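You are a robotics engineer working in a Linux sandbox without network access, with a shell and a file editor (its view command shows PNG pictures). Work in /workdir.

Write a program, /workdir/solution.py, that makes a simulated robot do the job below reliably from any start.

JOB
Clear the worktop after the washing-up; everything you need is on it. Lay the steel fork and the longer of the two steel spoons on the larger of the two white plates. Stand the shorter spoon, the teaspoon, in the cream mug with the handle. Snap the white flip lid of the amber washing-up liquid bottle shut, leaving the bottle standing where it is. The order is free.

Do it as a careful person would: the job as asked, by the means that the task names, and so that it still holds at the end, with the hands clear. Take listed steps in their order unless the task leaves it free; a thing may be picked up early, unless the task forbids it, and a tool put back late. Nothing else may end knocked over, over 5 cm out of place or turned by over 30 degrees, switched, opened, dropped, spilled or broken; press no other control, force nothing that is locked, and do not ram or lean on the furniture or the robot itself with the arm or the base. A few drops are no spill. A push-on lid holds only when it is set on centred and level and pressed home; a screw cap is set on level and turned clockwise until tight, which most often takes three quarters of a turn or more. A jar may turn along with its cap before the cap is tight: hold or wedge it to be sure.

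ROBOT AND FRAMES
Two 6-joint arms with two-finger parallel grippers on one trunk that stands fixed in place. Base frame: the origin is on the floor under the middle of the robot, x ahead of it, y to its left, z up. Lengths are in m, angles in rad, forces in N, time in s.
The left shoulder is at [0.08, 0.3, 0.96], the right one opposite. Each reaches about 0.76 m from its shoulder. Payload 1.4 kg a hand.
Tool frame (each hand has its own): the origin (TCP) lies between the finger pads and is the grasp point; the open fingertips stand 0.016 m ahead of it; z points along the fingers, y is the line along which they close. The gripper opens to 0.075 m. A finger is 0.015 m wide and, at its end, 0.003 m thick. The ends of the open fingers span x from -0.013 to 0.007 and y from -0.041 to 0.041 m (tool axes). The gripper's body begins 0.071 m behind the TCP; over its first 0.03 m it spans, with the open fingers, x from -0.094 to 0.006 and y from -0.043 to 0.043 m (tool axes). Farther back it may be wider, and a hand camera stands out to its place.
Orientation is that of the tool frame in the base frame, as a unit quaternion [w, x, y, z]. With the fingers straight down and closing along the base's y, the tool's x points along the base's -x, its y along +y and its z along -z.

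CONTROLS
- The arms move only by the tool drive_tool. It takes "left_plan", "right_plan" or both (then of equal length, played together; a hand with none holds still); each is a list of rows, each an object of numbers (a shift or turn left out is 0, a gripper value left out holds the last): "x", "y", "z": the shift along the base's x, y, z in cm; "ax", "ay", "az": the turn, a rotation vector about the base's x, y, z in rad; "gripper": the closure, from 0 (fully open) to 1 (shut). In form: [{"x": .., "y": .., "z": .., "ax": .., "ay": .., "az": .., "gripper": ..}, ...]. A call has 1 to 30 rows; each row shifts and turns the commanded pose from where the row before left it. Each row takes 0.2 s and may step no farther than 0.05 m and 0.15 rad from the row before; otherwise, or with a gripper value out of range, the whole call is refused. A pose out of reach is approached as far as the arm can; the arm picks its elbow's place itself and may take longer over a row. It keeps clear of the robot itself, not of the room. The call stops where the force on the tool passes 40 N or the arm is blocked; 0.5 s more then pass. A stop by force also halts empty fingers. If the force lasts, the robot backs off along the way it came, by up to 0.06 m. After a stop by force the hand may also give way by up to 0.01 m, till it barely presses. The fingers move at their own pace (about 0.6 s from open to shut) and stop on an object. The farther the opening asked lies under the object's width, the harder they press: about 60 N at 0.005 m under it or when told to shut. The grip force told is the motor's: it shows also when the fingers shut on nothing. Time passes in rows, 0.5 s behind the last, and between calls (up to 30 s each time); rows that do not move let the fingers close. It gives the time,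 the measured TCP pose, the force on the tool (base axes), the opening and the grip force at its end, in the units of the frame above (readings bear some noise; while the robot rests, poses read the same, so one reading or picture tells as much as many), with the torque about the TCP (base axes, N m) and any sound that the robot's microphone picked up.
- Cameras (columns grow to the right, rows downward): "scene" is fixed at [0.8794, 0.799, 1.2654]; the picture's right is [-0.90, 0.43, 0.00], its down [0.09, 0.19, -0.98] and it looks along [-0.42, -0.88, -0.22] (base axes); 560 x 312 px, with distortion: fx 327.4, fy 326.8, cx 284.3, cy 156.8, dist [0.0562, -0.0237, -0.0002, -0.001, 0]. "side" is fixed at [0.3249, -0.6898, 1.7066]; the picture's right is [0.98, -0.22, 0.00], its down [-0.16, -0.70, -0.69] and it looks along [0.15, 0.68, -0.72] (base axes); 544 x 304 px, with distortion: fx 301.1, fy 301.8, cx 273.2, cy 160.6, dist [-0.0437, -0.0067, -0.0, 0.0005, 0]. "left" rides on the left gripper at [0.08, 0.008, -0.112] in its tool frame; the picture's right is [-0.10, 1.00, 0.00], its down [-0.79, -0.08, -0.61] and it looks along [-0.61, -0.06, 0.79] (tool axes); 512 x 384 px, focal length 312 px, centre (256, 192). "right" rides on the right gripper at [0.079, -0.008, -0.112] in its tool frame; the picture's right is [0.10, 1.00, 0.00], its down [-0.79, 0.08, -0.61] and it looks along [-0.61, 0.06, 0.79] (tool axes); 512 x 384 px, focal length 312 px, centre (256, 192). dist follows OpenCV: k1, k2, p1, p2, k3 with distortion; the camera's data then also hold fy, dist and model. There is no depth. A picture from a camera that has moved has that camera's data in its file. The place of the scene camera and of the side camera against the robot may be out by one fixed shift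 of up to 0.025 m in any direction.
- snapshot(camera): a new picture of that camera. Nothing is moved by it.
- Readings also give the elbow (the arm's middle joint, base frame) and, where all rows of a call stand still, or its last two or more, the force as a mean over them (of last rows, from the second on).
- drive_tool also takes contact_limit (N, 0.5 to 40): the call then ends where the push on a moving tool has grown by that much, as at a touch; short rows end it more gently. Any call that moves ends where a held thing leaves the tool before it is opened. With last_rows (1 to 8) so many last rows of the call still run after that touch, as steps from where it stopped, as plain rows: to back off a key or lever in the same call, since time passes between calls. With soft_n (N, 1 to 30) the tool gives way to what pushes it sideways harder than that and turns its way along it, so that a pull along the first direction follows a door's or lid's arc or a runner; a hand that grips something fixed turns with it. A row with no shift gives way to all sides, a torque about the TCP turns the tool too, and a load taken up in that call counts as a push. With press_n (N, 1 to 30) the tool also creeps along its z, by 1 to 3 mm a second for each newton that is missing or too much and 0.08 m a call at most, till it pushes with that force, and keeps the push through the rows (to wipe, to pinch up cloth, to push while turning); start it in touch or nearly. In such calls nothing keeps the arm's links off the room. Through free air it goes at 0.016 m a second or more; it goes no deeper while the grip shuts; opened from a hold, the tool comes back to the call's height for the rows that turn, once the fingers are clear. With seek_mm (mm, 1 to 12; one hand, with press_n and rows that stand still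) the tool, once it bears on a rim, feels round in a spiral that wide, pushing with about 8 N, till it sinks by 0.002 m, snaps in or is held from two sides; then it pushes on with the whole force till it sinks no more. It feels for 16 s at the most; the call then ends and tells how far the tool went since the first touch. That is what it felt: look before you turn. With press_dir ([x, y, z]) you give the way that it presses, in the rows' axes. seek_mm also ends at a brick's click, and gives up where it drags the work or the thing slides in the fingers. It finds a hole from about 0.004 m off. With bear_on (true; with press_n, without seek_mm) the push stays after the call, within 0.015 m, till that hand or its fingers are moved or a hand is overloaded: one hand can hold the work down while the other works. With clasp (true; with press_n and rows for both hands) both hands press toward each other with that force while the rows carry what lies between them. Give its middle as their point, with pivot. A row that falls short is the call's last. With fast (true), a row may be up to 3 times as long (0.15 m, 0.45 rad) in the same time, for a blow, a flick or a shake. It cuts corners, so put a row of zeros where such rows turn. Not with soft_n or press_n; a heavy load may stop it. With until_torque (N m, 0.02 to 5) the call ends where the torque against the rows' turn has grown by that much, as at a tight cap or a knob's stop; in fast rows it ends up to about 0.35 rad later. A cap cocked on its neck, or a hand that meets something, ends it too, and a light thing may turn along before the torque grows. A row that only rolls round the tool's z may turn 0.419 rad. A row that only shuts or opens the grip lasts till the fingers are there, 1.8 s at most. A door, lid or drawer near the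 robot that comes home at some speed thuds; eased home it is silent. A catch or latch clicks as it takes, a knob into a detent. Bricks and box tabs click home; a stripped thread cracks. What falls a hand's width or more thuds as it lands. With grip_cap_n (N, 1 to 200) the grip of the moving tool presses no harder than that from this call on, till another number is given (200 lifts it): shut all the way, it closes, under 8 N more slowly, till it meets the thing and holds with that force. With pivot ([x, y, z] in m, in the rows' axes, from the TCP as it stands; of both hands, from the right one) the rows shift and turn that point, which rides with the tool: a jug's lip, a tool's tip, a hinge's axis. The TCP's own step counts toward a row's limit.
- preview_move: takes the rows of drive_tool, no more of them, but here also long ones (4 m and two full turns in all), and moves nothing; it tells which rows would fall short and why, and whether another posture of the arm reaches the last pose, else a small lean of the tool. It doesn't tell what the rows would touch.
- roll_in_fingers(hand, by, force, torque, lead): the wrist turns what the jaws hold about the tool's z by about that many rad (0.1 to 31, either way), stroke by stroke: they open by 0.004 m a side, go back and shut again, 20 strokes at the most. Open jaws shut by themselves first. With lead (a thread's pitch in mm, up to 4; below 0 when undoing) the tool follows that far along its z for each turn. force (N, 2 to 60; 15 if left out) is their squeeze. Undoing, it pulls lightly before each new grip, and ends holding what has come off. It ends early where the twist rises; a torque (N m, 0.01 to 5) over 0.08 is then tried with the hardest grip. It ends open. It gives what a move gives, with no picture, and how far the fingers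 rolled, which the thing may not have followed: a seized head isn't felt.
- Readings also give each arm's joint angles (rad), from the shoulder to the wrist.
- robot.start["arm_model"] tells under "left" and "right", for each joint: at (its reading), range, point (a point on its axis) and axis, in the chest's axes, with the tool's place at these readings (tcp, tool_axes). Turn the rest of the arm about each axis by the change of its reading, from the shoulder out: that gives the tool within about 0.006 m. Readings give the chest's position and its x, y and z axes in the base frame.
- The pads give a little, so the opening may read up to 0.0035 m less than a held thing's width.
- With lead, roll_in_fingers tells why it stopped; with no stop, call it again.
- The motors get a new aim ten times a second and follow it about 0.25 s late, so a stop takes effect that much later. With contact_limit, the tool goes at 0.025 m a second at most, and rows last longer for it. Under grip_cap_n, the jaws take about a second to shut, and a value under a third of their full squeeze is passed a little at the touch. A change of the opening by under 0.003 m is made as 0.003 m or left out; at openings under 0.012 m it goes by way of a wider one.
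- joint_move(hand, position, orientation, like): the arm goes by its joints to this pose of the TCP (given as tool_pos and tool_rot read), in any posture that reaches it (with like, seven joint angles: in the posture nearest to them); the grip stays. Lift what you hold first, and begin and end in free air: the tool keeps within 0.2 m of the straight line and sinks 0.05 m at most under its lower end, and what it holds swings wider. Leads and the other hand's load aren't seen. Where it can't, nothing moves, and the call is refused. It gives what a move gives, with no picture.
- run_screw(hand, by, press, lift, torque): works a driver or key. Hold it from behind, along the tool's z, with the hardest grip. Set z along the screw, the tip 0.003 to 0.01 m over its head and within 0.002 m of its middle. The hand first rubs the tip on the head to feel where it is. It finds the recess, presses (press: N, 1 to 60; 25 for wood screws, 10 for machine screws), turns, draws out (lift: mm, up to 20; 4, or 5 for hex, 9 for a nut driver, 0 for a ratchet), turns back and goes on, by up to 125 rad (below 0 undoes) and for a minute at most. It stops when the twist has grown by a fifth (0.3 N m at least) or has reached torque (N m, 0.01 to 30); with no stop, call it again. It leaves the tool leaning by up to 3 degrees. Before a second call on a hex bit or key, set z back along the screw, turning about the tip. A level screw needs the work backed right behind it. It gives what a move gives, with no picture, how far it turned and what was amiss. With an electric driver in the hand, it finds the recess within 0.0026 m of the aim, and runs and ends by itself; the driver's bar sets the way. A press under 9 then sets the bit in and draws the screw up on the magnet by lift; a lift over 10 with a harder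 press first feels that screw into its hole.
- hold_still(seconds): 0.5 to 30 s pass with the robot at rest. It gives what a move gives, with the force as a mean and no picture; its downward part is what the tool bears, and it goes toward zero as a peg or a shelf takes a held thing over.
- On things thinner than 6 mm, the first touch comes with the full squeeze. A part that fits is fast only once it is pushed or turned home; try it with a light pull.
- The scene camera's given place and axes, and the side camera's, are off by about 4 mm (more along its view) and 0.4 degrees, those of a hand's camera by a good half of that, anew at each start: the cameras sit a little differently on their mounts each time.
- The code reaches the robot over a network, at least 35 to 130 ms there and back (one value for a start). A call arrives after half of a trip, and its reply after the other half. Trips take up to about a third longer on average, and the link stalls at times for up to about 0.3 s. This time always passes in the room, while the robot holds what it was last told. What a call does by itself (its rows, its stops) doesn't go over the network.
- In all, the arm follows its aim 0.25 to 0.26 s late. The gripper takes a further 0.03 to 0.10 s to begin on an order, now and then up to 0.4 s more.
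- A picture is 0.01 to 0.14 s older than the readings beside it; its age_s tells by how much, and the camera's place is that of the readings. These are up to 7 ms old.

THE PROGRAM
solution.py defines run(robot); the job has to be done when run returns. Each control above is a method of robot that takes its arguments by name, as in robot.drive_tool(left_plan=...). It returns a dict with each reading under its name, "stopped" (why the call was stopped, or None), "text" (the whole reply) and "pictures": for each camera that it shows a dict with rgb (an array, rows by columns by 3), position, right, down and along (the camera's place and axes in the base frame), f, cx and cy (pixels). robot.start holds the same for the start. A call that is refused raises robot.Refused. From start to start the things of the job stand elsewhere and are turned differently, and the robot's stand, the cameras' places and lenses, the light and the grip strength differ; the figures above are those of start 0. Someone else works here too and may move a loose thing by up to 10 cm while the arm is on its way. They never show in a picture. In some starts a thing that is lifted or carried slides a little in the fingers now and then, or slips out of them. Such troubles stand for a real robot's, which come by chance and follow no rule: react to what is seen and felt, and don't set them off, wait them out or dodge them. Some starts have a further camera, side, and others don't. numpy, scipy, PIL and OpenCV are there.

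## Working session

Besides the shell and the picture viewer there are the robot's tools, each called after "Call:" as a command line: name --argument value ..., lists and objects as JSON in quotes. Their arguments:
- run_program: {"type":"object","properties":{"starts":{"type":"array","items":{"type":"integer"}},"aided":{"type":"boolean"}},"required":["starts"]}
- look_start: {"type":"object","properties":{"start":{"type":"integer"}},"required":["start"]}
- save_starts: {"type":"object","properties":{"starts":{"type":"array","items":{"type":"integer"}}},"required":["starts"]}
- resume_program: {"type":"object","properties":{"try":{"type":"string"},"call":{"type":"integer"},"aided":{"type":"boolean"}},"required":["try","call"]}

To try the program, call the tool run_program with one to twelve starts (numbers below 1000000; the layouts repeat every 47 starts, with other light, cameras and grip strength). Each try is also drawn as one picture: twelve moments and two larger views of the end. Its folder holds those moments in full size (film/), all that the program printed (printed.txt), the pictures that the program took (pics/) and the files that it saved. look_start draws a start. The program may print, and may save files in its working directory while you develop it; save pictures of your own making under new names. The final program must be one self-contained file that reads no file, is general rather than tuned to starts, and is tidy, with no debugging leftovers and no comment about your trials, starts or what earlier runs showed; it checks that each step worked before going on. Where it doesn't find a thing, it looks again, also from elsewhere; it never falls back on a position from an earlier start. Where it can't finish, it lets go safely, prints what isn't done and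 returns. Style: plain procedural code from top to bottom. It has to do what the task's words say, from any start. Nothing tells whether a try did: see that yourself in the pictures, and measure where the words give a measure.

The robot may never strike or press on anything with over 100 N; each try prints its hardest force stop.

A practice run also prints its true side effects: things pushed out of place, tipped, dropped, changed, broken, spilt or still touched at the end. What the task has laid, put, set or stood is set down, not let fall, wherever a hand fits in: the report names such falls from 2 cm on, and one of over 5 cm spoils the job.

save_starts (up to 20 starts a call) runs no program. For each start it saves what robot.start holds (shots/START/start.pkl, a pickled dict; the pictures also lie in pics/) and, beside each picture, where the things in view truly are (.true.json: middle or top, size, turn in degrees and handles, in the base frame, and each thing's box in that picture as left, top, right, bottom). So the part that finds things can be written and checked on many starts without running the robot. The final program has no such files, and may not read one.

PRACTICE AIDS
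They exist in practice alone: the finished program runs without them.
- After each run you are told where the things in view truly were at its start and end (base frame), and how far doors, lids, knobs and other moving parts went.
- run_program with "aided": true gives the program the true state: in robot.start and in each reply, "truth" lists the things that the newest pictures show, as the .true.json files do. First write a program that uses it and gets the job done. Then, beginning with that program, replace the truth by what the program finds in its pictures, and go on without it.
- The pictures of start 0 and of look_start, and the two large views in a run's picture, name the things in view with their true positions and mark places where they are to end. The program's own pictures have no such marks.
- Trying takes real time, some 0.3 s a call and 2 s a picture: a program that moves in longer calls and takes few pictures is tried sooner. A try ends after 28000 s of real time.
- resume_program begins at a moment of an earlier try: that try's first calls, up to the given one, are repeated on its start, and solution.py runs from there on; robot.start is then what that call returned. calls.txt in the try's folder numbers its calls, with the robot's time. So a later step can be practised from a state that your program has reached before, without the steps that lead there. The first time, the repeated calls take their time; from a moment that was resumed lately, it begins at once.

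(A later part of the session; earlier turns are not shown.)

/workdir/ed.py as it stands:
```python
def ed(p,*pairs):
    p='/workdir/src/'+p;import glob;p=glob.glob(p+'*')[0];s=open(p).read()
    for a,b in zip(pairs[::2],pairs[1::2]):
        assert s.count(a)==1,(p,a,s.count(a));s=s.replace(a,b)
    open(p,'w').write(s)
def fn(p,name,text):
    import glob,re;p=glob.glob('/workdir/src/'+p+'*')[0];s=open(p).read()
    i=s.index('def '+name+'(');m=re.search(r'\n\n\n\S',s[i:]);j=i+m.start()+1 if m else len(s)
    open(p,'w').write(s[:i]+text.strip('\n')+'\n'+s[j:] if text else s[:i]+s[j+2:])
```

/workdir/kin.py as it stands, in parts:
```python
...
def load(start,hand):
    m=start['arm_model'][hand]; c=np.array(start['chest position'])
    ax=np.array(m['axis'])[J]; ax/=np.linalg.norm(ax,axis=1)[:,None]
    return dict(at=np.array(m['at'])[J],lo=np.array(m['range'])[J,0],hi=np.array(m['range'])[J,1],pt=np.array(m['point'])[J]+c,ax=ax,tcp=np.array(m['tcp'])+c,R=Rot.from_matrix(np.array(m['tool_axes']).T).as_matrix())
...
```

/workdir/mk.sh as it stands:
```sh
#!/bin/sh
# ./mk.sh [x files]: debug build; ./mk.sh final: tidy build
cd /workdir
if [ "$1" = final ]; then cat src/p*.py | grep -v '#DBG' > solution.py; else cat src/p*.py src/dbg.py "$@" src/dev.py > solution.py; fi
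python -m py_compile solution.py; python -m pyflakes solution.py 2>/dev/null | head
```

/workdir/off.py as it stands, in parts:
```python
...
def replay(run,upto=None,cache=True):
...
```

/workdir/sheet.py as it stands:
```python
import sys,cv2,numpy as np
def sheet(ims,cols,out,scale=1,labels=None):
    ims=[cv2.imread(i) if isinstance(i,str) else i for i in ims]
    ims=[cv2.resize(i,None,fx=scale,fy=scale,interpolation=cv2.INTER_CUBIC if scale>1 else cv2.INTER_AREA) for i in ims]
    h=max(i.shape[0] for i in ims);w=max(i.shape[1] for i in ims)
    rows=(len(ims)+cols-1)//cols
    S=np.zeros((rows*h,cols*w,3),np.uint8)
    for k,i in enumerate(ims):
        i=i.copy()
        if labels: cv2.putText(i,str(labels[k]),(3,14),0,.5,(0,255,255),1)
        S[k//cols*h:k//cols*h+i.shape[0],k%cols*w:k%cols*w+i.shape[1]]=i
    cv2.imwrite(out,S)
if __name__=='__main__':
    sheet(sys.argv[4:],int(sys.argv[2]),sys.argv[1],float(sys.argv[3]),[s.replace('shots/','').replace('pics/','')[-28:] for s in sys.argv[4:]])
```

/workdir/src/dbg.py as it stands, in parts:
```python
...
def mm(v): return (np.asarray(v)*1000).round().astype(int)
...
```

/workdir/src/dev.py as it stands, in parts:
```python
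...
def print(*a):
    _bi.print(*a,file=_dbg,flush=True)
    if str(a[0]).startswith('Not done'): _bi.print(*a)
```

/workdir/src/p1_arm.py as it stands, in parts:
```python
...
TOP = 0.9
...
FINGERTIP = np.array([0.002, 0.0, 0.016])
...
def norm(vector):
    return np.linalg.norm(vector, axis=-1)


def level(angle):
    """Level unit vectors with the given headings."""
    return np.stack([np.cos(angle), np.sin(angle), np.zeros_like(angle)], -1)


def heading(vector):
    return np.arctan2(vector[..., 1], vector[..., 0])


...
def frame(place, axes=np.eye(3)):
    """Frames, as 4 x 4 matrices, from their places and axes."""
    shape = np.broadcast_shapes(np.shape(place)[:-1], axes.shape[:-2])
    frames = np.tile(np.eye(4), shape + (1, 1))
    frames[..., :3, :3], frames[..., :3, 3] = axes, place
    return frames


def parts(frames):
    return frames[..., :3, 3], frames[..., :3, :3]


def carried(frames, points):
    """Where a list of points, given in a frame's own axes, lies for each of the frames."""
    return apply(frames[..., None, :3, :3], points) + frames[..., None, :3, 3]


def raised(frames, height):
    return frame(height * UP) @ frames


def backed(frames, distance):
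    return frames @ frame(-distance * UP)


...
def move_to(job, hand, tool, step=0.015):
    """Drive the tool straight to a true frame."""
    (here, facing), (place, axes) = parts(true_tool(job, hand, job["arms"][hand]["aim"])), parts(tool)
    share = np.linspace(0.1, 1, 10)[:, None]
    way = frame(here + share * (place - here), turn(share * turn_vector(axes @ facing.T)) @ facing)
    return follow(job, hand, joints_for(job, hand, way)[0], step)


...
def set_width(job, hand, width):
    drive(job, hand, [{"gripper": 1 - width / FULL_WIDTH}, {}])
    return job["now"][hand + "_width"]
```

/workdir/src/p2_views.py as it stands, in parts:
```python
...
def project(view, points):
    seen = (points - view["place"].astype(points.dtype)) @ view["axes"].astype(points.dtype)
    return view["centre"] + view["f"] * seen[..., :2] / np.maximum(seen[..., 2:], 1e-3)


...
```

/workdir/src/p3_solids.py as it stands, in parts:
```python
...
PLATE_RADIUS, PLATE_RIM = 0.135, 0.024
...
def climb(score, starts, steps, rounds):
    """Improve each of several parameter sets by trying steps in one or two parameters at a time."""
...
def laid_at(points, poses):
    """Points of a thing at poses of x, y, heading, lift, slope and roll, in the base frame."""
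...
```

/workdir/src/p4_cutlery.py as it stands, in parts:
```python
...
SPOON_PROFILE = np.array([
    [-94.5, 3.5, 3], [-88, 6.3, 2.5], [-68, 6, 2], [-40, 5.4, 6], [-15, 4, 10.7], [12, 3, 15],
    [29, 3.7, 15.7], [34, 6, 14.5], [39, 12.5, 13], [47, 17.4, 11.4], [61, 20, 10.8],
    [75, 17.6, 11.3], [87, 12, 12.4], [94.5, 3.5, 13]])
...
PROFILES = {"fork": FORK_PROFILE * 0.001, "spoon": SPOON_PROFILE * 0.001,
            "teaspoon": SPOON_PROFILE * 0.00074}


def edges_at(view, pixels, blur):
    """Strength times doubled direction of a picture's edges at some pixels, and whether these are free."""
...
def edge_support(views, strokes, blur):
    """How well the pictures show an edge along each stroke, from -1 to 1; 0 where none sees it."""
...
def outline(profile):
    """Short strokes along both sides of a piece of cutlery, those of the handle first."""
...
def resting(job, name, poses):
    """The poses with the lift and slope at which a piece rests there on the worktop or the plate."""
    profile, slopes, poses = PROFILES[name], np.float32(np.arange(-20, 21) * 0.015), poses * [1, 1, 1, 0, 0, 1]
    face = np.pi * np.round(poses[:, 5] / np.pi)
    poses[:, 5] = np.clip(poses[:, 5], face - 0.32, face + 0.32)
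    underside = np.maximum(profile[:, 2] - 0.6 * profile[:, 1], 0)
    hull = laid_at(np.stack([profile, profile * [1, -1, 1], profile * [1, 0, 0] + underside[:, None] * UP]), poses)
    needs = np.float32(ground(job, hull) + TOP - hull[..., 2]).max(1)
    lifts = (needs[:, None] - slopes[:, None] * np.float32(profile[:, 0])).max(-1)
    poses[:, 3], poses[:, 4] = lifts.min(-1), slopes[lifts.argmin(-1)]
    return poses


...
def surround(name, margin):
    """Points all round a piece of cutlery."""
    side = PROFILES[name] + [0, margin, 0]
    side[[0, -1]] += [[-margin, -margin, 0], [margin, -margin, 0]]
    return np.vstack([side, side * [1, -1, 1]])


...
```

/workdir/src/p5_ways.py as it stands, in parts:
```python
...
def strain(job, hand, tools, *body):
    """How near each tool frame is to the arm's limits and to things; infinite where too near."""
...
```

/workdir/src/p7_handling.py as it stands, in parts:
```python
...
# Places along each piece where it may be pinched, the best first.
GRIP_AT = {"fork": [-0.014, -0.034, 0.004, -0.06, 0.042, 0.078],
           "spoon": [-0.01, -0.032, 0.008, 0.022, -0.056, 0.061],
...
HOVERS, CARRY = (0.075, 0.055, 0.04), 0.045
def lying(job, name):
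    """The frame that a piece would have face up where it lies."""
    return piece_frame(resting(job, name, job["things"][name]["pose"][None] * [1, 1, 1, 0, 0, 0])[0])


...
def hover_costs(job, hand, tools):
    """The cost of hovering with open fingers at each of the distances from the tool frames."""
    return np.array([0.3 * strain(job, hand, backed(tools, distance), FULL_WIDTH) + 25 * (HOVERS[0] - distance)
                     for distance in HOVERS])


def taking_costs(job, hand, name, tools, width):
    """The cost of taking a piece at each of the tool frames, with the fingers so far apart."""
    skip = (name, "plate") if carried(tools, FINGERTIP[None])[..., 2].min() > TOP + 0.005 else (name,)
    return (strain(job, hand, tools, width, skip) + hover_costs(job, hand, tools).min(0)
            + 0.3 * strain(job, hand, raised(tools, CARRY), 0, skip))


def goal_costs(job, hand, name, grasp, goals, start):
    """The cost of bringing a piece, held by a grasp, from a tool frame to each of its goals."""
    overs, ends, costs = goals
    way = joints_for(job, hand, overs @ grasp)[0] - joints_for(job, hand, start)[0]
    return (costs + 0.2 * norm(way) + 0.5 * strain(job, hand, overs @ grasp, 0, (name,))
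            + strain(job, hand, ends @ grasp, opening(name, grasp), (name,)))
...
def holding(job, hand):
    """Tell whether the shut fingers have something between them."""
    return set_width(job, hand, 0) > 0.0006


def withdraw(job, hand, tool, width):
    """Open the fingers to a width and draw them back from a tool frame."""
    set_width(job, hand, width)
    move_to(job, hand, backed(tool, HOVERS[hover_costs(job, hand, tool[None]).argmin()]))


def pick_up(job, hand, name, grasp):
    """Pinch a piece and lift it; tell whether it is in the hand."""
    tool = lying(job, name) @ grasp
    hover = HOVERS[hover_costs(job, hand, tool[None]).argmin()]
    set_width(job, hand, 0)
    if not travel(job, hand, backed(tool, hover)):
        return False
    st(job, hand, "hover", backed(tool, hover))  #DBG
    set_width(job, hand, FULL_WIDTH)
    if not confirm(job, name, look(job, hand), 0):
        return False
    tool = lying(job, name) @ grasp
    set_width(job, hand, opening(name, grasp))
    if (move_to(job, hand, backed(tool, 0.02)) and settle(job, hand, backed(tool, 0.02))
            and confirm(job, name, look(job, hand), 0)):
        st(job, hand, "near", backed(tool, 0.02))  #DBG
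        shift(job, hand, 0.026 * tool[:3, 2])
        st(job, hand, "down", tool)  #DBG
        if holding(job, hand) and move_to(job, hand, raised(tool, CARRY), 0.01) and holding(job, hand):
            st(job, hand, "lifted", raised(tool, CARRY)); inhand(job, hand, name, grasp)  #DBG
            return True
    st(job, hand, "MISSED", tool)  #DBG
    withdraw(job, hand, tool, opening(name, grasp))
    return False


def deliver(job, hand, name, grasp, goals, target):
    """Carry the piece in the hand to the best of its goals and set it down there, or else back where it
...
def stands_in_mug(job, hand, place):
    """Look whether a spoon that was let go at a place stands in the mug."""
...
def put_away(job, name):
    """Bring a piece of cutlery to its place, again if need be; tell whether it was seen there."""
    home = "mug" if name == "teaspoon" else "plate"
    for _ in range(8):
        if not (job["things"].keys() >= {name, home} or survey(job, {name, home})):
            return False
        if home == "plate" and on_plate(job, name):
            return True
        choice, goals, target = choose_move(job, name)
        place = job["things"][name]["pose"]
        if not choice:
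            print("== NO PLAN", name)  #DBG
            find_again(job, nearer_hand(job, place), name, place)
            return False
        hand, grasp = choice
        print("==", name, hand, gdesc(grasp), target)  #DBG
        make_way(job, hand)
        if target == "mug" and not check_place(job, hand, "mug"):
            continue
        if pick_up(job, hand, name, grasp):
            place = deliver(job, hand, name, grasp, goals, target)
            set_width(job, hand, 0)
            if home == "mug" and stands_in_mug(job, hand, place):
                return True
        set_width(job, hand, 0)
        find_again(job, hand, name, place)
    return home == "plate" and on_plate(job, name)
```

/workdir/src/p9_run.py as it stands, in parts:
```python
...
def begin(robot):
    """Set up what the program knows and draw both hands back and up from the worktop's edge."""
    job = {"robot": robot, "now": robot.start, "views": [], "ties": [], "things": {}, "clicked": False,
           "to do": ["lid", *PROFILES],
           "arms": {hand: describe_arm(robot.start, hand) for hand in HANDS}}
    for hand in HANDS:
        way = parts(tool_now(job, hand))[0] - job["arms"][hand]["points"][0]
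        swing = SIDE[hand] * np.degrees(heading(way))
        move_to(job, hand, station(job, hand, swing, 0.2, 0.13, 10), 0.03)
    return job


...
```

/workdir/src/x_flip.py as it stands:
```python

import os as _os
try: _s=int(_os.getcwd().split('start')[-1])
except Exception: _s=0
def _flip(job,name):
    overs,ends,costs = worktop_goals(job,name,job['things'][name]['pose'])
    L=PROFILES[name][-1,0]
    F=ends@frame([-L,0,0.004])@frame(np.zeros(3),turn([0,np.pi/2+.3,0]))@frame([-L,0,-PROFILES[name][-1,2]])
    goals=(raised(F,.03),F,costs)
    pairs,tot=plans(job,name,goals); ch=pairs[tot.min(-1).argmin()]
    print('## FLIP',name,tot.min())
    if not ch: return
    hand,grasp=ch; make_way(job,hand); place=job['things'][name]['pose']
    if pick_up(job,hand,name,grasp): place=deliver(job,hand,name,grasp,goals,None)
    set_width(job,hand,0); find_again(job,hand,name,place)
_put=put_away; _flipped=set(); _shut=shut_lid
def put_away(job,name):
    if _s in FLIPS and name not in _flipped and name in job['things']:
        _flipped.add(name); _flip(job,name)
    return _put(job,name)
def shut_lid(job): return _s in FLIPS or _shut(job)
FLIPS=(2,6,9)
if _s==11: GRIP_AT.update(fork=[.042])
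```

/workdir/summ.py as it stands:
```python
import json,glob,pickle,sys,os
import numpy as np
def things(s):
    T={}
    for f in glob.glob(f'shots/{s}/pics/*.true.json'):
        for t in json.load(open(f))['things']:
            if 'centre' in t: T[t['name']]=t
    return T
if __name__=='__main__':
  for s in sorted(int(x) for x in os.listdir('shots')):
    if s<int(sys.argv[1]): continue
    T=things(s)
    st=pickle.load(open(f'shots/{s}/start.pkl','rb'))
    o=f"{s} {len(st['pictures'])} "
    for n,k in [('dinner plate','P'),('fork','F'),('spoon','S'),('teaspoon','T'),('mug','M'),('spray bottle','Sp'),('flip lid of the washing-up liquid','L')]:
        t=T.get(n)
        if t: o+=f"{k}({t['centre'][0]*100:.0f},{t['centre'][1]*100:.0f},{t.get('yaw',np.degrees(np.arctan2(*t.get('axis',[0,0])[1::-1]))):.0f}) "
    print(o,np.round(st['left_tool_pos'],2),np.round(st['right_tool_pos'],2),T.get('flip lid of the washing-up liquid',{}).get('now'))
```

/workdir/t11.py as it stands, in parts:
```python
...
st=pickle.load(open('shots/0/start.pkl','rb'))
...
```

```bash
cd /workdir && sed -n '/== teaspoon right B t0 b4 s-47/,$p' runs/015_start6/dbg.txt | grep -v "^note" | cut -c1-130 | head -42; cat > t32.py <<'E'
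import pickle,sys,numpy as np
L=pickle.load(open('runs/%s/log.pkl'%sys.argv[1],'rb'));last={}
for k,(n,a,o) in enumerate(L):
    for t in o.get('truth',[]):
        if t['name'] in sys.argv[2:] and 'centre' in t:
            c=np.array(t['centre'])
            if t['name'] not in last or np.linalg.norm(c-last[t['name']])>.003: print(k,n,t['name'],c,t.get('yaw'),t.get('tilt'),t.get('foot_top_z'));last[t['name']]=c
E
python t32.py 015_start11 'dinner plate' fork spoon | head -24
```

```text
== teaspoon right B t0 b4 s-47 mug
  confirm mug v36 [ 2 -4  0] seen 1.0 score 0.83
  hover c174 tipz 77 err [0 2 2] [-0.3  0.1  0.5] F [-3.  2. -2.] w 0.0 40.1
  confirm teaspoon v37 [  0   0 -21] seen 0.46 score 0.3
== teaspoon right B t0 b4 s-47 mug
  confirm mug v41 [1 0 0] seen 1.0 score 0.79
  hover c187 tipz 78 err [1 1 3] [-0.4 -0.4  0.2] F [-7.  6. -3.] w 0.0 38.6
  confirm teaspoon v42 [  1   2 -22] seen 0.46 score 0.24
== teaspoon right B t0 b4 s-47 mug
  confirm mug v46 [0 0 0] seen 1.0 score 0.78
  hover c200 tipz 80 err [2 0 5] [-0.8 -0.7  0.6] F [-2.  2.  0.] w 0.0 39.9
  confirm teaspoon v47 [  0   1 -31] seen 0.46 score 0.28
== teaspoon right B t-10 b4 s-49 mug
  confirm mug v51 [0 0 0] seen 0.98 score 0.84
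  hover c213 tipz 77 err [ 1 -1  3] [-1.  -0.4  0.5] F [ 3. -2.  2.] w 0.0 38.7
  confirm teaspoon v52 [ 1  1 -1] seen 0.46 score 0.26
== teaspoon right B t0 b4 s-47 mug
  confirm mug v56 [0 0 0] seen 1.0 score 0.82
  hover c226 tipz 81 err [ 1 -1  5] [-0.7 -0.9  0.6] F [0. 0. 0.] w 0.0 40.5
  confirm teaspoon v57 [  1   2 -32] seen 0.46 score 0.27
== teaspoon right B t-10 b4 s-49 mug
  confirm mug v61 [0 0 0] seen 1.0 score 0.82
  hover c239 tipz 77 err [1 0 3] [-0.8 -0.3  0.4] F [-2.  2. -1.] w 0.0 36.6
  confirm teaspoon v62 [  1   2 -21] seen 0.46 score 0.22
== teaspoon right B t0 b4 s-47 mug
  confirm mug v66 [0 0 0] seen 1.0 score 0.82
  hover c252 tipz 79 err [3 2 4] [-0.5 -0.4  0.5] F [-1.  1.  0.] w 0.0 40.5
  confirm teaspoon v67 [  1   2 -31] seen 0.46 score 0.27
== teaspoon right B t0 b4 s-47 mug
  confirm mug v71 [0 0 0] seen 1.0 score 0.82
  hover c265 tipz 79 err [2 2 4] [-0.2 -0.3  0.3] F [-5.  4. -2.] w 0.0 40.0
  confirm teaspoon v72 [  0   1 -31] seen 0.46 score 0.32
  confirm teaspoon v73 [ -3   2 -94] seen 0.5 score 0.53
  near c273 tipz 22 err [0 1 2] [-0.1 -0.2 -0.1] F [-1.  2. -2.] w 0.0274 0.1
  down c274 tipz 8 err [ 2 -1  7] [-0.8 -1.  -0.2] F [ 1. -0.  2.] w 0.0274 0.1
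  MISSED c275 tipz 7 err [ 2 -1  6] [-0.7 -1.2 -0. ] F [ 2. -1.  2.] w 0.0 37.4
  confirm fork v77 [ 3  5 42] seen 1.0 score 0.19
  confirm spoon v81 [ 6 -2 52] seen 1.0 score 0.33
== teaspoon right B t0 b4 s-47 mug
  confirm mug v82 [-1 -1  0] seen 0.89 score 0.84
  hover c298 tipz 62 err [2 2 7] [-1.  -1.   0.5] F [-2.  1.  1.] w 0.0 40.4
  confirm teaspoon v83 [  1   2 -21] seen 0.49 score 0.32
0 start fork [0.525 0.301 0.911] -90.0 0 [0.9, 0.922]
0 start dinner plate [0.5   0.067 0.912] -90.0 0 [0.9, 0.925]
0 start spoon [0.49  0.33  0.909] -90.0 0 [0.9, 0.918]
97 drive_tool spoon [0.414 0.358 0.909] -83.0 17 [0.894, 0.924]
119 drive_tool spoon [0.411 0.357 0.948] -81.0 16 [0.933, 0.963]
122 drive_tool spoon [0.495 0.093 0.958] -162.0 18 [0.942, 0.974]
123 drive_tool spoon [0.496 0.09  0.954] -163.0 18 [0.938, 0.97]
127 drive_tool spoon [0.494 0.09  0.925] -163.0 18 [0.906, 0.943]
129 drive_tool spoon [0.495 0.09  0.93 ] -162.0 19 [0.909, 0.95]
132 drive_tool spoon [0.495 0.089 0.926] -162.0 19 [0.905, 0.947]
133 drive_tool spoon [0.503 0.088 0.921] -162.0 5 [0.903, 0.938]
190 drive_tool fork [0.522 0.291 0.912] -89.0 5 [0.899, 0.924]
191 drive_tool fork [0.519 0.29  0.962] -88.0 21 [0.917, 1.007]
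191 drive_tool dinner plate [0.499 0.067 0.918] -89.0 4 [0.894, 0.941]
191 drive_tool spoon [0.502 0.087 0.927] -162.0 8 [0.906, 0.949]
194 drive_tool fork [0.522 0.071 0.958] -87.0 24 [0.909, 1.008]
194 drive_tool dinner plate [ 0.484 -0.114  0.918] -108.0 4 [0.894, 0.943]
194 drive_tool spoon [ 0.454 -0.231  0.92 ] 102.0 7 [0.903, 0.937]
195 drive_tool fork [0.524 0.059 0.961] -87.0 21 [0.915, 1.007]
195 drive_tool dinner plate [ 0.482 -0.125  0.921] -110.0 7 [0.89, 0.952]
195 drive_tool spoon [ 0.453 -0.24   0.918] 104.0 2 [0.906, 0.931]
196 drive_tool fork [0.525 0.055 0.969] -88.0 20 [0.925, 1.012]
196 drive_tool dinner plate [ 0.482 -0.129  0.926] -110.0 10 [0.885, 0.966]
196 drive_tool spoon [ 0.452 -0.243  0.916] 104.0 2 [0.906, 0.926]
```

```bash
cd /workdir && cat off.py | cut -c1-220; cat view.py | cut -c1-200; python t32.py 015_start6 teaspoon | tail -4; grep -n "" runs/015_start6/dbg.txt | grep -E "note teaspoon" | sed -n 2p
```

```text
import pickle,glob,os,sys,cv2,time,numpy as np
from sheet import sheet
from summ import things
np.set_printoptions(suppress=True,linewidth=200,precision=3)
for _f in sorted(glob.glob('/workdir/src/p*.py'))+['/workdir/src/dbg.py']: exec(compile(open(_f).read(),_f,'exec'))
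def runs(n): return sorted(glob.glob(f'runs/{n:03d}_start*'),key=lambda s:int(s.split('start')[1].split('_')[0]))
def truth(run): return things(int(run.split('start')[1].split('_')[0])%47)
def log(run): return pickle.load(open(run+'/log.pkl','rb'))
class Fake:
    def snapshot(s,camera): return s.o
def replay(run,upto=None,cache=True):
    f=f'{run}/job{upto}.pkl'
    if cache and os.path.exists(f): return pickle.load(open(f,'rb'))
    L=log(run);r=Fake();r.start=L[0][2]
    job={"robot": r, "now": r.start, "views": [], "ties": [], "things":{}, "arms": {h: describe_arm(r.start, h) for h in HANDS}}
    for i,(n,k,o) in enumerate(L):
        if n=='snapshot':
            if k['camera'] in HANDS:
                r.o=o;look(job,k['camera'])['call']=i
                if upto and len(job['views'])>=upto: break
        elif 'left_tool_pos' in o: job['now']={a:b for a,b in o.items() if a!='pictures'}
    job['robot']=None
    for v in job['views']: del v['speckle'];v['derived']={}
    if cache: pickle.dump(job,open(f,'wb'))
    return job
from off import *
# view.py cols scale run:k,k,k run:k,k
ims=[];labs=[]
for a in sys.argv[3:]:
    r,ks=a.split(':');V=[o['pictures'][k['camera']]['rgb'] for n,k,o in log('runs/'+r.replace('_','_start')) if n=='snapshot' and k['camera'] in HANDS]
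    for k in ks.split(','): ims.append(np.array(V[int(k)],np.uint8)[:290][::-1,::-1,::-1]);labs.append(r+' '+k)
sheet(ims,int(sys.argv[1]),'v/a.png',float(sys.argv[2]),labs)
162 drive_tool teaspoon [ 0.458 -0.472  0.908] 45.0 176 [0.897, 0.919]
274 drive_tool teaspoon [ 0.458 -0.473  0.905] 46.0 173 [0.889, 0.92]
275 drive_tool teaspoon [ 0.464 -0.476  0.905] 56.0 173 [0.889, 0.92]
276 drive_tool teaspoon [ 0.465 -0.475  0.908] 55.0 176 [0.897, 0.919]
68:note teaspoon [ 0.463 -0.474  0.988 -0.008  0.105  3.142] 0.68 v33+3 truth [0.458, -0.472, 0.908] 45.0 176
```

```bash
cd /workdir && export OMP_NUM_THREADS=1 OPENBLAS_NUM_THREADS=1; cat > t33.py <<'E'
from off import *
job=replay('runs/015_start6',48)
V=[job['views'][k] for k in (33,34,35,37,38,39,40,42,47)]
O=outline(PROFILES['teaspoon'])
def sc(p,b): return edge_support(V,laid_at(O,p),b).mean(-1)
P=np.array([[.463,-.474,h,l,s,np.pi] for h in (.8,.9,1.) for l,s in ((-.008,.105),(-.006,0),(-.006,-.07))])
for b,st_ in ((3,.002),(1.5,.001),(.6,.0005)):
    P,S=climb(lambda t:sc(t,b),P,st_*np.array([1,1,14,1,14,40]),25)
for p,s in zip(P,S): print(p,round(float(s),2))
p=P[S.argmax()]
print(mm(laid_at(PROFILES['teaspoon']*[1,0,1],p)[:,2]-TOP))
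ims=[]
for v in (V[0],V[1],V[3]):
    im=cv2.resize(v['rgb'][:,:,::-1].copy(),None,fx=3,fy=3,interpolation=cv2.INTER_CUBIC);px=project(v,laid_at(O,p))*3+1
    for a,b in px: cv2.circle(im,tuple(int(x) for x in a),1,(0,0,255),-1)
    c=px.reshape(-1,2).mean(0).astype(int);im=cv2.copyMakeBorder(im,300,300,300,300,cv2.BORDER_CONSTANT)[c[1]+60:c[1]+540,c[0]+60:c[0]+540];ims.append(cv2.resize(im,(400,400)))
cv2.imwrite('v/a.png',np.hstack(ims))
E
python t33.py
```

```text
[ 0.46  -0.471  0.8   -0.004 -0.063  3.122] 0.8
[ 0.46  -0.471  0.8   -0.004 -0.063  3.122] 0.8
[ 0.46  -0.471  0.8   -0.004 -0.063  3.122] 0.8
[ 0.465 -0.474  0.914 -0.009  0.035  3.142] 0.64
[ 0.465 -0.474  0.914 -0.009  0.035  3.142] 0.64
[ 0.46  -0.472  0.802 -0.004 -0.056  3.142] 0.8
[ 0.46  -0.472  0.804 -0.004 -0.056  3.122] 0.8
[ 0.46  -0.472  0.804 -0.004 -0.056  3.122] 0.8
[ 0.46  -0.471  0.797 -0.004 -0.063  3.142] 0.8
[17 17 16 12  7  3  2  2  3  4  4  3  1  0]
```

```bash
cd /workdir && python - <<'E'
from ed import *
ed('p4','''    poses[:, 3], poses[:, 4] = lifts.min(-1), slopes[lifts.argmin(-1)]
''','''    lowest = np.argmin(lifts + slopes * BALANCE * profile[-1, 0], axis=-1)
    poses[:, 3], poses[:, 4] = lifts[np.arange(len(poses)), lowest], slopes[lowest]
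''','''            "teaspoon": SPOON_PROFILE * 0.00074}
''','''            "teaspoon": SPOON_PROFILE * 0.00074}
# Share of the way from a piece's middle to its tip at which it balances.
BALANCE = 0.33
''')
ed('p7','-0.06, 0.042, 0.078]','-0.06, 0.048, 0.078]')
fn('p7','taking_costs','''
def taking_costs(job, hand, name, tools, width):
    """The cost of taking a piece at each of the tool frames, with the fingers so far apart.
    Frames like those that have missed before cost more."""
    skip = (name, "plate") if carried(tools, FINGERTIP[None])[..., 2].min() > TOP + 0.005 else (name,)
    costs = (strain(job, hand, tools, width, skip) + hover_costs(job, hand, tools).min(0)
             + 0.3 * strain(job, hand, raised(tools, CARRY), 0, skip))
    for missed in job["missed"]:
        apart, turned = parts(tools - missed)
        costs += 1.5 * np.exp(-(norm(apart) / 0.015) ** 2 - (norm(norm(turned)) / 0.6) ** 2)
    return costs
''')
fn('p7','withdraw','''
def withdraw(job, hand, tool, width):
    """Open the fingers to a width and draw them back from a tool frame, till they shut on nothing."""
    distance = HOVERS[hover_costs(job, hand, tool[None]).argmin()]
    for more in (0, 0.02, 0.04):
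        set_width(job, hand, width + more / 2)
        move_to(job, hand, backed(tool, distance + more))
        if not holding(job, hand):
            break


def lift(job, hand, name, tool):
    """Raise the piece held at a tool frame, first drawing it away if it could catch under the plate's rim."""
    if "plate" in job["things"]:
        out = laid_at(surround(name, 0), job["things"][name]["pose"])[:, :2] - job["things"]["plate"]["pose"][:2]
        overlap = PLATE_RADIUS + 0.012 - norm(out).min()
        if 0 < overlap < 0.035:
            tool = frame(overlap * level(heading(out[norm(out).argmin()]))) @ tool
            move_to(job, hand, raised(tool, 0.004), 0.005)
            st(job, hand, "drawn", tool)  #DBG
    return move_to(job, hand, raised(tool, CARRY), 0.01)
''')
ed('p7','move_to(job, hand, raised(tool, CARRY), 0.01) and holding(job, hand):','lift(job, hand, name, tool) and holding(job, hand):',
'''            place = deliver(job, hand, name, grasp, goals, target)
            set_width(job, hand, 0)
            if home == "mug" and stands_in_mug(job, hand, place):
                return True
        set_width(job, hand, 0)
''','''            place = deliver(job, hand, name, grasp, goals, target)
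            if home == "mug" and stands_in_mug(job, hand, place):
                return True
        else:
            job["missed"].append(lying(job, name) @ grasp)
            set_width(job, hand, 0)
''')
ed('p9','''"things": {}, "clicked": False,
           "to do": ["lid", *PROFILES],''','''"things": {}, "missed": [],
           "clicked": False, "to do": ["lid", *PROFILES],''')
E
sed -i 's/^FLIPS=.*/FLIPS=(6,53)/; s/fork=\[.042\]/fork=[.048]/' src/x_flip.py
./mk.sh src/x_flip.py; export OMP_NUM_THREADS=1 OPENBLAS_NUM_THREADS=1; (timeout 500 python dry.py 9 11 16 > d1.txt 2>&1 & timeout 560 python t5.py 015_19 015_20 015_21 015_22 > d2.txt 2>&1; wait); cut -c1-220 d1.txt d2.txt; cat t5.py | cut -c1-200
```

```text
9 fo l B t10 b-4 s-15 p; sp l B t20 b-4 s-11 p; te r B t10 b-4 s-21 m;
11 fo l B t20 b-9 s-14 p; sp l B t20 b-4 s-11 p; te r B t10 b0 s-28 m;
16 fo l B t30 b-9 s4 p; sp l H t20 b0 s-9 p; te r B t20 b0 s-13 N; te r B t-10 b0 s-17 m;
015_19 front -12 | f 1 0.85 [0.85*1.00] (0.50) | s 2 0.75 [0.75*1.00] (0.48) | t 5 0.72 [0.50*1.00] (0.39) 29s
015_20 front -8 | s 6 0.77 [0.77*1.00] (0.47) | t 2 0.74 [0.74*1.00] (0.40) | f BAD 16 0.55 [0.55*1.00] (0.47) 30s
015_21 front -13 | t 1 0.78 [0.78*1.00] (0.62) | s 2 0.75 [0.75*1.00] (0.55) | f 7 0.71 [0.71*1.00] (0.31) 20s
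015_22 front 0 | s 1 0.76 [0.76*1.00] (0.48) | t 3 0.72 [0.72*1.00] (0.67) | f 3 0.65 [0.65*1.00] (0.30) 20s
from off import *
import off
def tpose(t): return np.array([*t['centre'][:2],np.radians(t["yaw"]),0,0,0])
def one(run):
    n=14 if '006' in run else 12
    job=replay(run) if n==14 else replay(run,12);V=job['views'][:n];T=truth(run);o=run[5:].replace('start','');t0=time.time()
    job['things']={'plate':{'pose':find_solid(V,'plate',*ANYWHERE)[0]}};map_worktop(job,V);o+=f" front {mm(job['front']-T['spray bottle']['centre'][0]+.13)}"
    for n in sorted(PROFILES,key=lambda n:-refine_piece(job,V,n,tpose(T[n])[None])[1][0]):
        p,s=find_piece(job,V,n,*ANYWHERE);tp=tpose(T[n]);P,S=off.DBG
        q,r=refine_piece(job,V,n,tp[None]);a=apartness(job,V,n,q)[0];job['things'][n]={'pose':q[0]}
        S=S*(norm(P[:,:2]-tp[:2])>.05);e=norm((p-tp)[:2])*1000;d=np.degrees(wrap(p[2]-tp[2]))
        o+=f" | {n[0]} {'BAD ' if e>15 or abs(d)>8 or abs(p[5])>1 else ''}{e:.0f} {s:.2f} [{r[0]:.2f}*{a:.2f}] ({S.max():.2f})"
    return o+f' {time.time()-t0:.0f}s'
if __name__=='__main__':
  from multiprocessing import Pool
  R=sum((runs(int(a)) if a.isdigit() else ['runs/'+a.replace('_','_start')] for a in sys.argv[1:]),[])
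  for o in Pool(2).imap(one,R): print(o,flush=True)
```

Call:
run_program --starts '[6,11,24,25,26,28,29,30]' --aided true

```text
start 6: the program ran to its end; ended at 1401 s after 701 calls; force stops 0; side effects: none; picture: runs/016_start6/film.png
truly, at the start (base frame, m): fork middle [0.627, 0.2, 0.911], turned 7.0 degrees; dinner plate middle [0.452, -0.074, 0.912], turned -90.0 degrees; spoon middle [0.446, 0.21, 0.909], turned -100.0 degrees; teaspoon middle [0.41, -0.341, 0.907], turned -38.0 degrees; flip lid of the washing-up liquid middle [0.756, -0.065, 1.113], turned to 70.0 degrees (shut 0.0, open 150.0); spray bottle middle [0.5, 0.403, 1.035], turned -90.0 degrees; mug middle [0.552, -0.347, 0.947], turned -67.0 degrees; spray bottle trigger middle [0.5, 0.439, 1.125], turned to -0.0 degrees (shut 0.0, open 20.0); middle cupboard drawer middle [0.675, -0.37, 0.777], slid to 0.0 (shut 0.0, open 0.665); top drawer unit drawer middle [0.675, 0.19, 0.777], slid to 0.0 (shut 0.0, open 0.665); side plate middle [0.71, 0.355, 0.91], turned -90.0 degrees
truly, at the end (base frame, m): fork middle [0.593, 0.202, 0.909], turned 29.0 degrees; dinner plate middle [0.452, -0.074, 0.912], turned -90.0 degrees; spoon middle [0.457, -0.054, 0.921], turned -164.0 degrees; teaspoon middle [0.523, -0.317, 0.973], turned -30.0 degrees; mug top [0.545, -0.331, 0.907], turned -67.0 degrees; flip lid of the washing-up liquid middle [0.756, -0.065, 1.113], turned to 70.0 degrees (shut 0.0, open 150.0); spray bottle middle [0.5, 0.403, 1.035], turned -90.0 degrees; spray bottle trigger middle [0.5, 0.439, 1.125], turned to -0.0 degrees (shut 0.0, open 20.0); mug middle [0.552, -0.347, 0.947], turned -67.0 degrees
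truly, parts that move: flip lid of the washing-up liquid turns from 0 (shut) to 150 (open) degrees: 70 at the start, 70 to 70 on the way, 70 at the end; spray bottle trigger turns from 0 (shut) to 20 (open) degrees: -0 at the start, -0 to -0 on the way, -0 at the end; middle cupboard drawer slides from 0 (shut) to 665 (open) mm: 0 at the start, 0 to 0 on the way, 0 at the end; top drawer unit drawer slides from 0 (shut) to 665 (open) mm: 0 at the start, 0 to 0 on the way, 0 at the end; tank lid turns from 0 (shut) to 160 (open) degrees: 141.2 at the start, 141.2 to 141.2 on the way, 141.2 at the end; tap lever turns from 0 (shut) to 50 (open) degrees: 0 at the start, 0 to 0 on the way, 0 at the end
Not done: fork on the plate

start 11: the program ran to its end; ended at 926 s after 552 calls; force stops 0; side effects: none; picture: runs/016_start11/film.png
truly, at the start (base frame, m): fork middle [0.525, 0.301, 0.911], turned -90.0 degrees; dinner plate middle [0.5, 0.067, 0.912], turned -90.0 degrees; spoon middle [0.49, 0.33, 0.909], turned -90.0 degrees; teaspoon middle [0.451, -0.195, 0.907], turned -180.0 degrees; mug top [0.425, -0.31, 0.907], turned -73.0 degrees; flip lid of the washing-up liquid middle [0.729, 0.02, 1.113], turned to 70.0 degrees (shut 0.0, open 150.0); mug middle [0.43, -0.327, 0.947], turned -73.0 degrees; spray bottle middle [0.5, 0.503, 1.035], turned -90.0 degrees; spray bottle trigger middle [0.5, 0.539, 1.125], turned to -0.0 degrees (shut 0.0, open 20.0)
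truly, at the end (base frame, m): fork middle [0.616, 0.373, 0.911], turned -24.0 degrees; dinner plate middle [0.5, 0.067, 0.912], turned -90.0 degrees; spoon middle [0.5, 0.09, 0.921], turned -148.0 degrees; teaspoon middle [0.429, -0.326, 0.969], turned 143.0 degrees; mug top [0.425, -0.31, 0.907], turned -73.0 degrees; flip lid of the washing-up liquid middle [0.72, 0.009, 1.101], turned to -0.0 degrees (shut 0.0, open 150.0); mug middle [0.43, -0.327, 0.947], turned -73.0 degrees; spray bottle middle [0.5, 0.503, 1.035], turned -90.0 degrees; spray bottle trigger middle [0.5, 0.539, 1.125], turned to -0.0 degrees (shut 0.0, open 20.0)
truly, parts that move: flip lid of the washing-up liquid turns from 0 (shut) to 150 (open) degrees: 70 at the start, -0 to 70 on the way, -0 at the end; spray bottle trigger turns from 0 (shut) to 20 (open) degrees: -0 at the start, -0 to -0 on the way, -0 at the end; middle cupboard drawer slides from 0 (shut) to 665 (open) mm: 0 at the start, 0 to 0 on the way, 0 at the end; top drawer unit drawer slides from 0 (shut) to 665 (open) mm: 0 at the start, 0 to 0 on the way, 0 at the end; second drawer unit drawer slides from 0 (shut) to 665 (open) mm: 0 at the start, 0 to 0 on the way, 0 at the end
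Not done: fork on the plate

start 24: the program ran to its end; ended at 558 s after 299 calls; force stops 0; side effects: none; picture: runs/016_start24/film.png
truly, at the start (base frame, m): fork middle [0.625, 0.191, 0.911], turned 165.0 degrees; dinner plate middle [0.5, -0.033, 0.912], turned -90.0 degrees; spoon middle [0.416, 0.286, 0.909], turned -88.0 degrees; teaspoon middle [0.496, -0.292, 0.907], turned 2.0 degrees; mug top [0.538, -0.447, 0.907], turned -35.0 degrees; flip lid of the washing-up liquid middle [0.75, -0.125, 1.113], turned to 70.0 degrees (shut 0.0, open 150.0); spray bottle middle [0.5, 0.403, 1.035], turned -90.0 degrees; mug middle [0.553, -0.457, 0.947], turned -35.0 degrees; middle cupboard drawer middle [0.675, -0.37, 0.777], slid to 0.0 (shut 0.0, open 0.665); top drawer unit drawer middle [0.675, 0.19, 0.777], slid to 0.0 (shut 0.0, open 0.665); side plate middle [0.71, 0.355, 0.91], turned -90.0 degrees
truly, at the end (base frame, m): fork middle [0.498, -0.05, 0.922], turned 150.0 degrees; dinner plate middle [0.5, -0.033, 0.912], turned -90.0 degrees; spoon middle [0.526, -0.011, 0.921], turned 153.0 degrees; teaspoon middle [0.543, -0.467, 0.971], turned 102.0 degrees; mug top [0.538, -0.447, 0.907], turned -34.0 degrees; flip lid of the washing-up liquid middle [0.765, -0.122, 1.101], turned to -0.0 degrees (shut 0.0, open 150.0); spray bottle middle [0.5, 0.403, 1.035], turned -90.0 degrees; mug middle [0.553, -0.457, 0.947], turned -34.0 degrees
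truly, parts that move: flip lid of the washing-up liquid turns from 0 (shut) to 150 (open) degrees: 70 at the start, -0 to 70 on the way, -0 at the end; middle cupboard drawer slides from 0 (shut) to 665 (open) mm: 0 at the start, 0 to 0 on the way, 0 at the end; top drawer unit drawer slides from 0 (shut) to 665 (open) mm: 0 at the start, 0 to 0 on the way, 0 at the end; spray bottle trigger turns from 0 (shut) to 20 (open) degrees: -0 at the start, -0 to -0 on the way, -0 at the end; tank lid turns from 0 (shut) to 160 (open) degrees: 141.2 at the start, 141.2 to 141.2 on the way, 141.2 at the end

start 25: the program ran to its end; ended at 344 s after 211 calls; force stops 0; side effects: none; picture: runs/016_start25/film.png
truly, at the start (base frame, m): fork middle [0.464, 0.473, 0.911], turned 70.0 degrees; dinner plate middle [0.45, 0.217, 0.912], turned -90.0 degrees; spoon middle [0.346, 0.542, 0.909], turned -115.0 degrees; teaspoon middle [0.451, -0.027, 0.907], turned 113.0 degrees; mug top [0.53, -0.214, 0.907], turned 165.0 degrees; flip lid of the washing-up liquid middle [0.702, 0.142, 1.113], turned to 70.0 degrees (shut 0.0, open 150.0); spray bottle middle [0.45, 0.653, 1.035], turned -90.0 degrees; mug middle [0.513, -0.209, 0.947], turned 165.0 degrees
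truly, at the end (base frame, m): fork middle [0.441, 0.235, 0.923], turned 30.0 degrees; dinner plate middle [0.45, 0.217, 0.912], turned -90.0 degrees; spoon middle [0.468, 0.204, 0.921], turned -150.0 degrees; teaspoon middle [0.546, -0.231, 0.972], turned 130.0 degrees; mug top [0.53, -0.214, 0.907], turned 165.0 degrees; flip lid of the washing-up liquid middle [0.69, 0.134, 1.101], turned to -0.0 degrees (shut 0.0, open 150.0); spray bottle middle [0.45, 0.653, 1.035], turned -90.0 degrees; mug middle [0.513, -0.209, 0.947], turned 165.0 degrees
truly, parts that move: flip lid of the washing-up liquid turns from 0 (shut) to 150 (open) degrees: 70 at the start, -0 to 70 on the way, -0 at the end; spray bottle trigger turns from 0 (shut) to 20 (open) degrees: -0 at the start, -0 to -0 on the way, -0 at the end; middle cupboard drawer slides from 0 (shut) to 665 (open) mm: 0 at the start, 0 to 0 on the way, 0 at the end; tank lid turns from 0 (shut) to 160 (open) degrees: 141.2 at the start, 141.2 to 141.2 on the way, 141.2 at the end; top drawer unit drawer slides from 0 (shut) to 665 (open) mm: 0 at the start, 0 to 0 on the way, 0 at the end; second drawer unit drawer slides from 0 (shut) to 665 (open) mm: 0 at the start, 0 to 0 on the way, 0 at the end

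start 26: the program ran to its end; ended at 420 s after 247 calls; force stops 0; side effects: none; picture: runs/016_start26/film.png
truly, at the start (base frame, m): fork middle [0.407, 0.234, 0.911], turned 112.0 degrees; dinner plate middle [0.5, -0.033, 0.912], turned -90.0 degrees; spoon middle [0.499, 0.235, 0.909], turned 97.0 degrees; teaspoon middle [0.516, -0.263, 0.907], turned 35.0 degrees; mug top [0.51, -0.455, 0.907], turned -113.0 degrees; flip lid of the washing-up liquid middle [0.737, -0.121, 1.113], turned to 70.0 degrees (shut 0.0, open 150.0); spray bottle middle [0.5, 0.403, 1.035], turned -90.0 degrees; mug middle [0.503, -0.472, 0.947], turned -113.0 degrees; middle cupboard drawer middle [0.675, -0.37, 0.777], slid to 0.0 (shut 0.0, open 0.665); top drawer unit drawer middle [0.675, 0.19, 0.777], slid to 0.0 (shut 0.0, open 0.665); side plate middle [0.71, 0.355, 0.91], turned -90.0 degrees
truly, at the end (base frame, m): fork middle [0.506, -0.056, 0.923], turned 165.0 degrees; dinner plate middle [0.5, -0.033, 0.912], turned -90.0 degrees; spoon middle [0.518, -0.01, 0.923], turned -11.0 degrees; teaspoon middle [0.509, -0.477, 0.971], turned 100.0 degrees; mug top [0.51, -0.455, 0.907], turned -113.0 degrees; flip lid of the washing-up liquid middle [0.752, -0.119, 1.101], turned to -0.0 degrees (shut 0.0, open 150.0); spray bottle middle [0.5, 0.403, 1.035], turned -90.0 degrees; mug middle [0.503, -0.472, 0.947], turned -113.0 degrees
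truly, parts that move: flip lid of the washing-up liquid turns from 0 (shut) to 150 (open) degrees: 70 at the start, -0 to 70 on the way, -0 at the end; middle cupboard drawer slides from 0 (shut) to 665 (open) mm: 0 at the start, 0 to 0 on the way, 0 at the end; top drawer unit drawer slides from 0 (shut) to 665 (open) mm: 0 at the start, 0 to 0 on the way, 0 at the end; spray bottle trigger turns from 0 (shut) to 20 (open) degrees: -0 at the start, -0 to -0 on the way, -0 at the end; second drawer unit drawer slides from 0 (shut) to 665 (open) mm: 0 at the start, 0 to 0 on the way, 0 at the end; tank lid turns from 0 (shut) to 160 (open) degrees: 141.2 at the start, 141.2 to 141.2 on the way, 141.2 at the end

start 28: the program ran to its end; ended at 435 s after 253 calls; force stops 0; side effects: none; picture: runs/016_start28/film.png
truly, at the start (base frame, m): fork middle [0.525, 0.301, 0.911], turned -90.0 degrees; dinner plate middle [0.5, 0.067, 0.912], turned -90.0 degrees; spoon middle [0.413, 0.33, 0.908], turned 40.0 degrees; teaspoon middle [0.444, -0.231, 0.907], turned -98.0 degrees; mug top [0.546, -0.22, 0.907], turned 32.0 degrees; flip lid of the washing-up liquid middle [0.691, 0.023, 1.113], turned to 70.0 degrees (shut 0.0, open 150.0); mug middle [0.561, -0.21, 0.947], turned 32.0 degrees; spray bottle middle [0.5, 0.503, 1.035], turned -90.0 degrees; top drawer unit drawer middle [0.675, 0.29, 0.777], slid to 0.0 (shut 0.0, open 0.665); middle cupboard drawer middle [0.675, -0.27, 0.777], slid to 0.0 (shut 0.0, open 0.665); spray bottle trigger middle [0.5, 0.539, 1.125], turned to -0.0 degrees (shut 0.0, open 20.0); side plate middle [0.71, 0.455, 0.91], turned -90.0 degrees; sponge middle [0.71, 0.14, 0.916]; second drawer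 unit drawer middle [0.675, 0.29, 0.633], slid to 0.0 (shut 0.0, open 0.665)
truly, at the end (base frame, m): fork middle [0.509, 0.05, 0.923], turned -150.0 degrees; dinner plate middle [0.5, 0.067, 0.912], turned -90.0 degrees; spoon middle [0.478, 0.085, 0.921], turned 27.0 degrees; teaspoon middle [0.556, -0.197, 0.972], turned -138.0 degrees; mug top [0.546, -0.22, 0.907], turned 32.0 degrees; flip lid of the washing-up liquid middle [0.69, 0.008, 1.101], turned to -0.0 degrees (shut 0.0, open 150.0); spray bottle middle [0.5, 0.503, 1.035], turned -90.0 degrees; spray bottle trigger middle [0.5, 0.539, 1.125], turned to -0.0 degrees (shut 0.0, open 20.0); mug middle [0.561, -0.21, 0.947], turned 32.0 degrees
truly, parts that move: flip lid of the washing-up liquid turns from 0 (shut) to 150 (open) degrees: 70 at the start, -0 to 70 on the way, -0 at the end; top drawer unit drawer slides from 0 (shut) to 665 (open) mm: 0 at the start, 0 to 0 on the way, 0 at the end; middle cupboard drawer slides from 0 (shut) to 665 (open) mm: 0 at the start, 0 to 0 on the way, 0 at the end; spray bottle trigger turns from 0 (shut) to 20 (open) degrees: -0 at the start, -0 to -0 on the way, -0 at the end; second drawer unit drawer slides from 0 (shut) to 665 (open) mm: 0 at the start, 0 to 0 on the way, 0 at the end

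start 29: the program ran to its end; ended at 352 s after 205 calls; force stops 0; side effects: none; picture: runs/016_start29/film.png
truly, at the start (base frame, m): fork middle [0.627, 0.325, 0.911], turned 2.0 degrees; dinner plate middle [0.5, 0.067, 0.912], turned -90.0 degrees; spoon middle [0.468, 0.317, 0.909], turned 90.0 degrees; teaspoon middle [0.44, -0.164, 0.907], turned -26.0 degrees; mug top [0.537, -0.409, 0.907], turned -59.0 degrees; flip lid of the washing-up liquid middle [0.727, 0.001, 1.113], turned to 70.0 degrees (shut 0.0, open 150.0); mug middle [0.546, -0.424, 0.947], turned -59.0 degrees; spray bottle middle [0.5, 0.503, 1.035], turned -90.0 degrees; middle cupboard drawer middle [0.675, -0.27, 0.777], slid to 0.0 (shut 0.0, open 0.665); top drawer unit drawer middle [0.675, 0.29, 0.777], slid to 0.0 (shut 0.0, open 0.665); spray bottle trigger middle [0.5, 0.539, 1.125], turned to -0.0 degrees (shut 0.0, open 20.0); side plate middle [0.71, 0.455, 0.91], turned -90.0 degrees; sponge middle [0.71, 0.14, 0.916]; second drawer unit drawer middle [0.675, 0.29, 0.633], slid to 0.0 (shut 0.0, open 0.665)
truly, at the end (base frame, m): fork middle [0.497, 0.045, 0.923], turned -1.0 degrees; dinner plate middle [0.5, 0.067, 0.912], turned -90.0 degrees; spoon middle [0.493, 0.094, 0.921], turned -7.0 degrees; teaspoon middle [0.545, -0.388, 0.971], turned -138.0 degrees; mug top [0.537, -0.409, 0.907], turned -59.0 degrees; flip lid of the washing-up liquid middle [0.733, -0.013, 1.101], turned to -0.0 degrees (shut 0.0, open 150.0); spray bottle middle [0.5, 0.503, 1.035], turned -90.0 degrees; spray bottle trigger middle [0.5, 0.539, 1.125], turned to -0.0 degrees (shut 0.0, open 20.0); mug middle [0.546, -0.424, 0.947], turned -59.0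 degrees
truly, parts that move: flip lid of the washing-up liquid turns from 0 (shut) to 150 (open) degrees: 70 at the start, -0 to 70 on the way, -0 at the end; middle cupboard drawer slides from 0 (shut) to 665 (open) mm: 0 at the start, 0 to 0 on the way, 0 at the end; top drawer unit drawer slides from 0 (shut) to 665 (open) mm: 0 at the start, 0 to 0 on the way, 0 at the end; spray bottle trigger turns from 0 (shut) to 20 (open) degrees: -0 at the start, -0 to -0 on the way, -0 at the end; second drawer unit drawer slides from 0 (shut) to 665 (open) mm: 0 at the start, 0 to 0 on the way, 0 at the end; tank lid turns from 0 (shut) to 160 (open) degrees: 141.2 at the start, 141.2 to 141.2 on the way, 141.2 at the end

start 30: the program ran to its end; ended at 356 s after 215 calls; force stops 0; side effects: none; picture: runs/016_start30/film.png
truly, at the start (base frame, m): fork middle [0.525, 0.351, 0.911], turned -90.0 degrees; dinner plate middle [0.5, 0.117, 0.912], turned -90.0 degrees; spoon middle [0.432, 0.42, 0.909], turned -86.0 degrees; teaspoon middle [0.396, -0.101, 0.907], turned -72.0 degrees; mug top [0.483, -0.266, 0.907], turned 171.0 degrees; flip lid of the washing-up liquid middle [0.734, 0.007, 1.113], turned to 70.0 degrees (shut 0.0, open 150.0); mug middle [0.465, -0.263, 0.947], turned 171.0 degrees; spray bottle middle [0.5, 0.553, 1.035], turned -90.0 degrees; spray bottle trigger middle [0.5, 0.589, 1.125], turned to -0.0 degrees (shut 0.0, open 20.0); middle cupboard drawer middle [0.675, -0.22, 0.777], slid to 0.0 (shut 0.0, open 0.665); side plate middle [0.71, 0.505, 0.91], turned -90.0 degrees; top drawer unit drawer middle [0.675, 0.34, 0.777], slid to 0.0 (shut 0.0, open 0.665)
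truly, at the end (base frame, m): fork middle [0.518, 0.107, 0.923], turned -121.0 degrees; dinner plate middle [0.5, 0.117, 0.912], turned -90.0 degrees; spoon middle [0.482, 0.139, 0.921], turned -118.0 degrees; teaspoon middle [0.498, -0.273, 0.968], turned 144.0 degrees; mug top [0.483, -0.266, 0.907], turned 171.0 degrees; flip lid of the washing-up liquid middle [0.74, 0.021, 1.101], turned to -0.0 degrees (shut 0.0, open 150.0); spray bottle middle [0.5, 0.553, 1.035], turned -90.0 degrees; mug middle [0.465, -0.263, 0.947], turned 171.0 degrees; spray bottle trigger middle [0.5, 0.589, 1.125], turned to -0.0 degrees (shut 0.0, open 20.0)
truly, parts that move: flip lid of the washing-up liquid turns from 0 (shut) to 150 (open) degrees: 70 at the start, -0 to 70 on the way, -0 at the end; spray bottle trigger turns from 0 (shut) to 20 (open) degrees: -0 at the start, -0 to -0 on the way, -0 at the end; middle cupboard drawer slides from 0 (shut) to 665 (open) mm: 0 at the start, 0 to 0 on the way, 0 at the end; top drawer unit drawer slides from 0 (shut) to 665 (open) mm: 0 at the start, 0 to 0 on the way, 0 at the end
```

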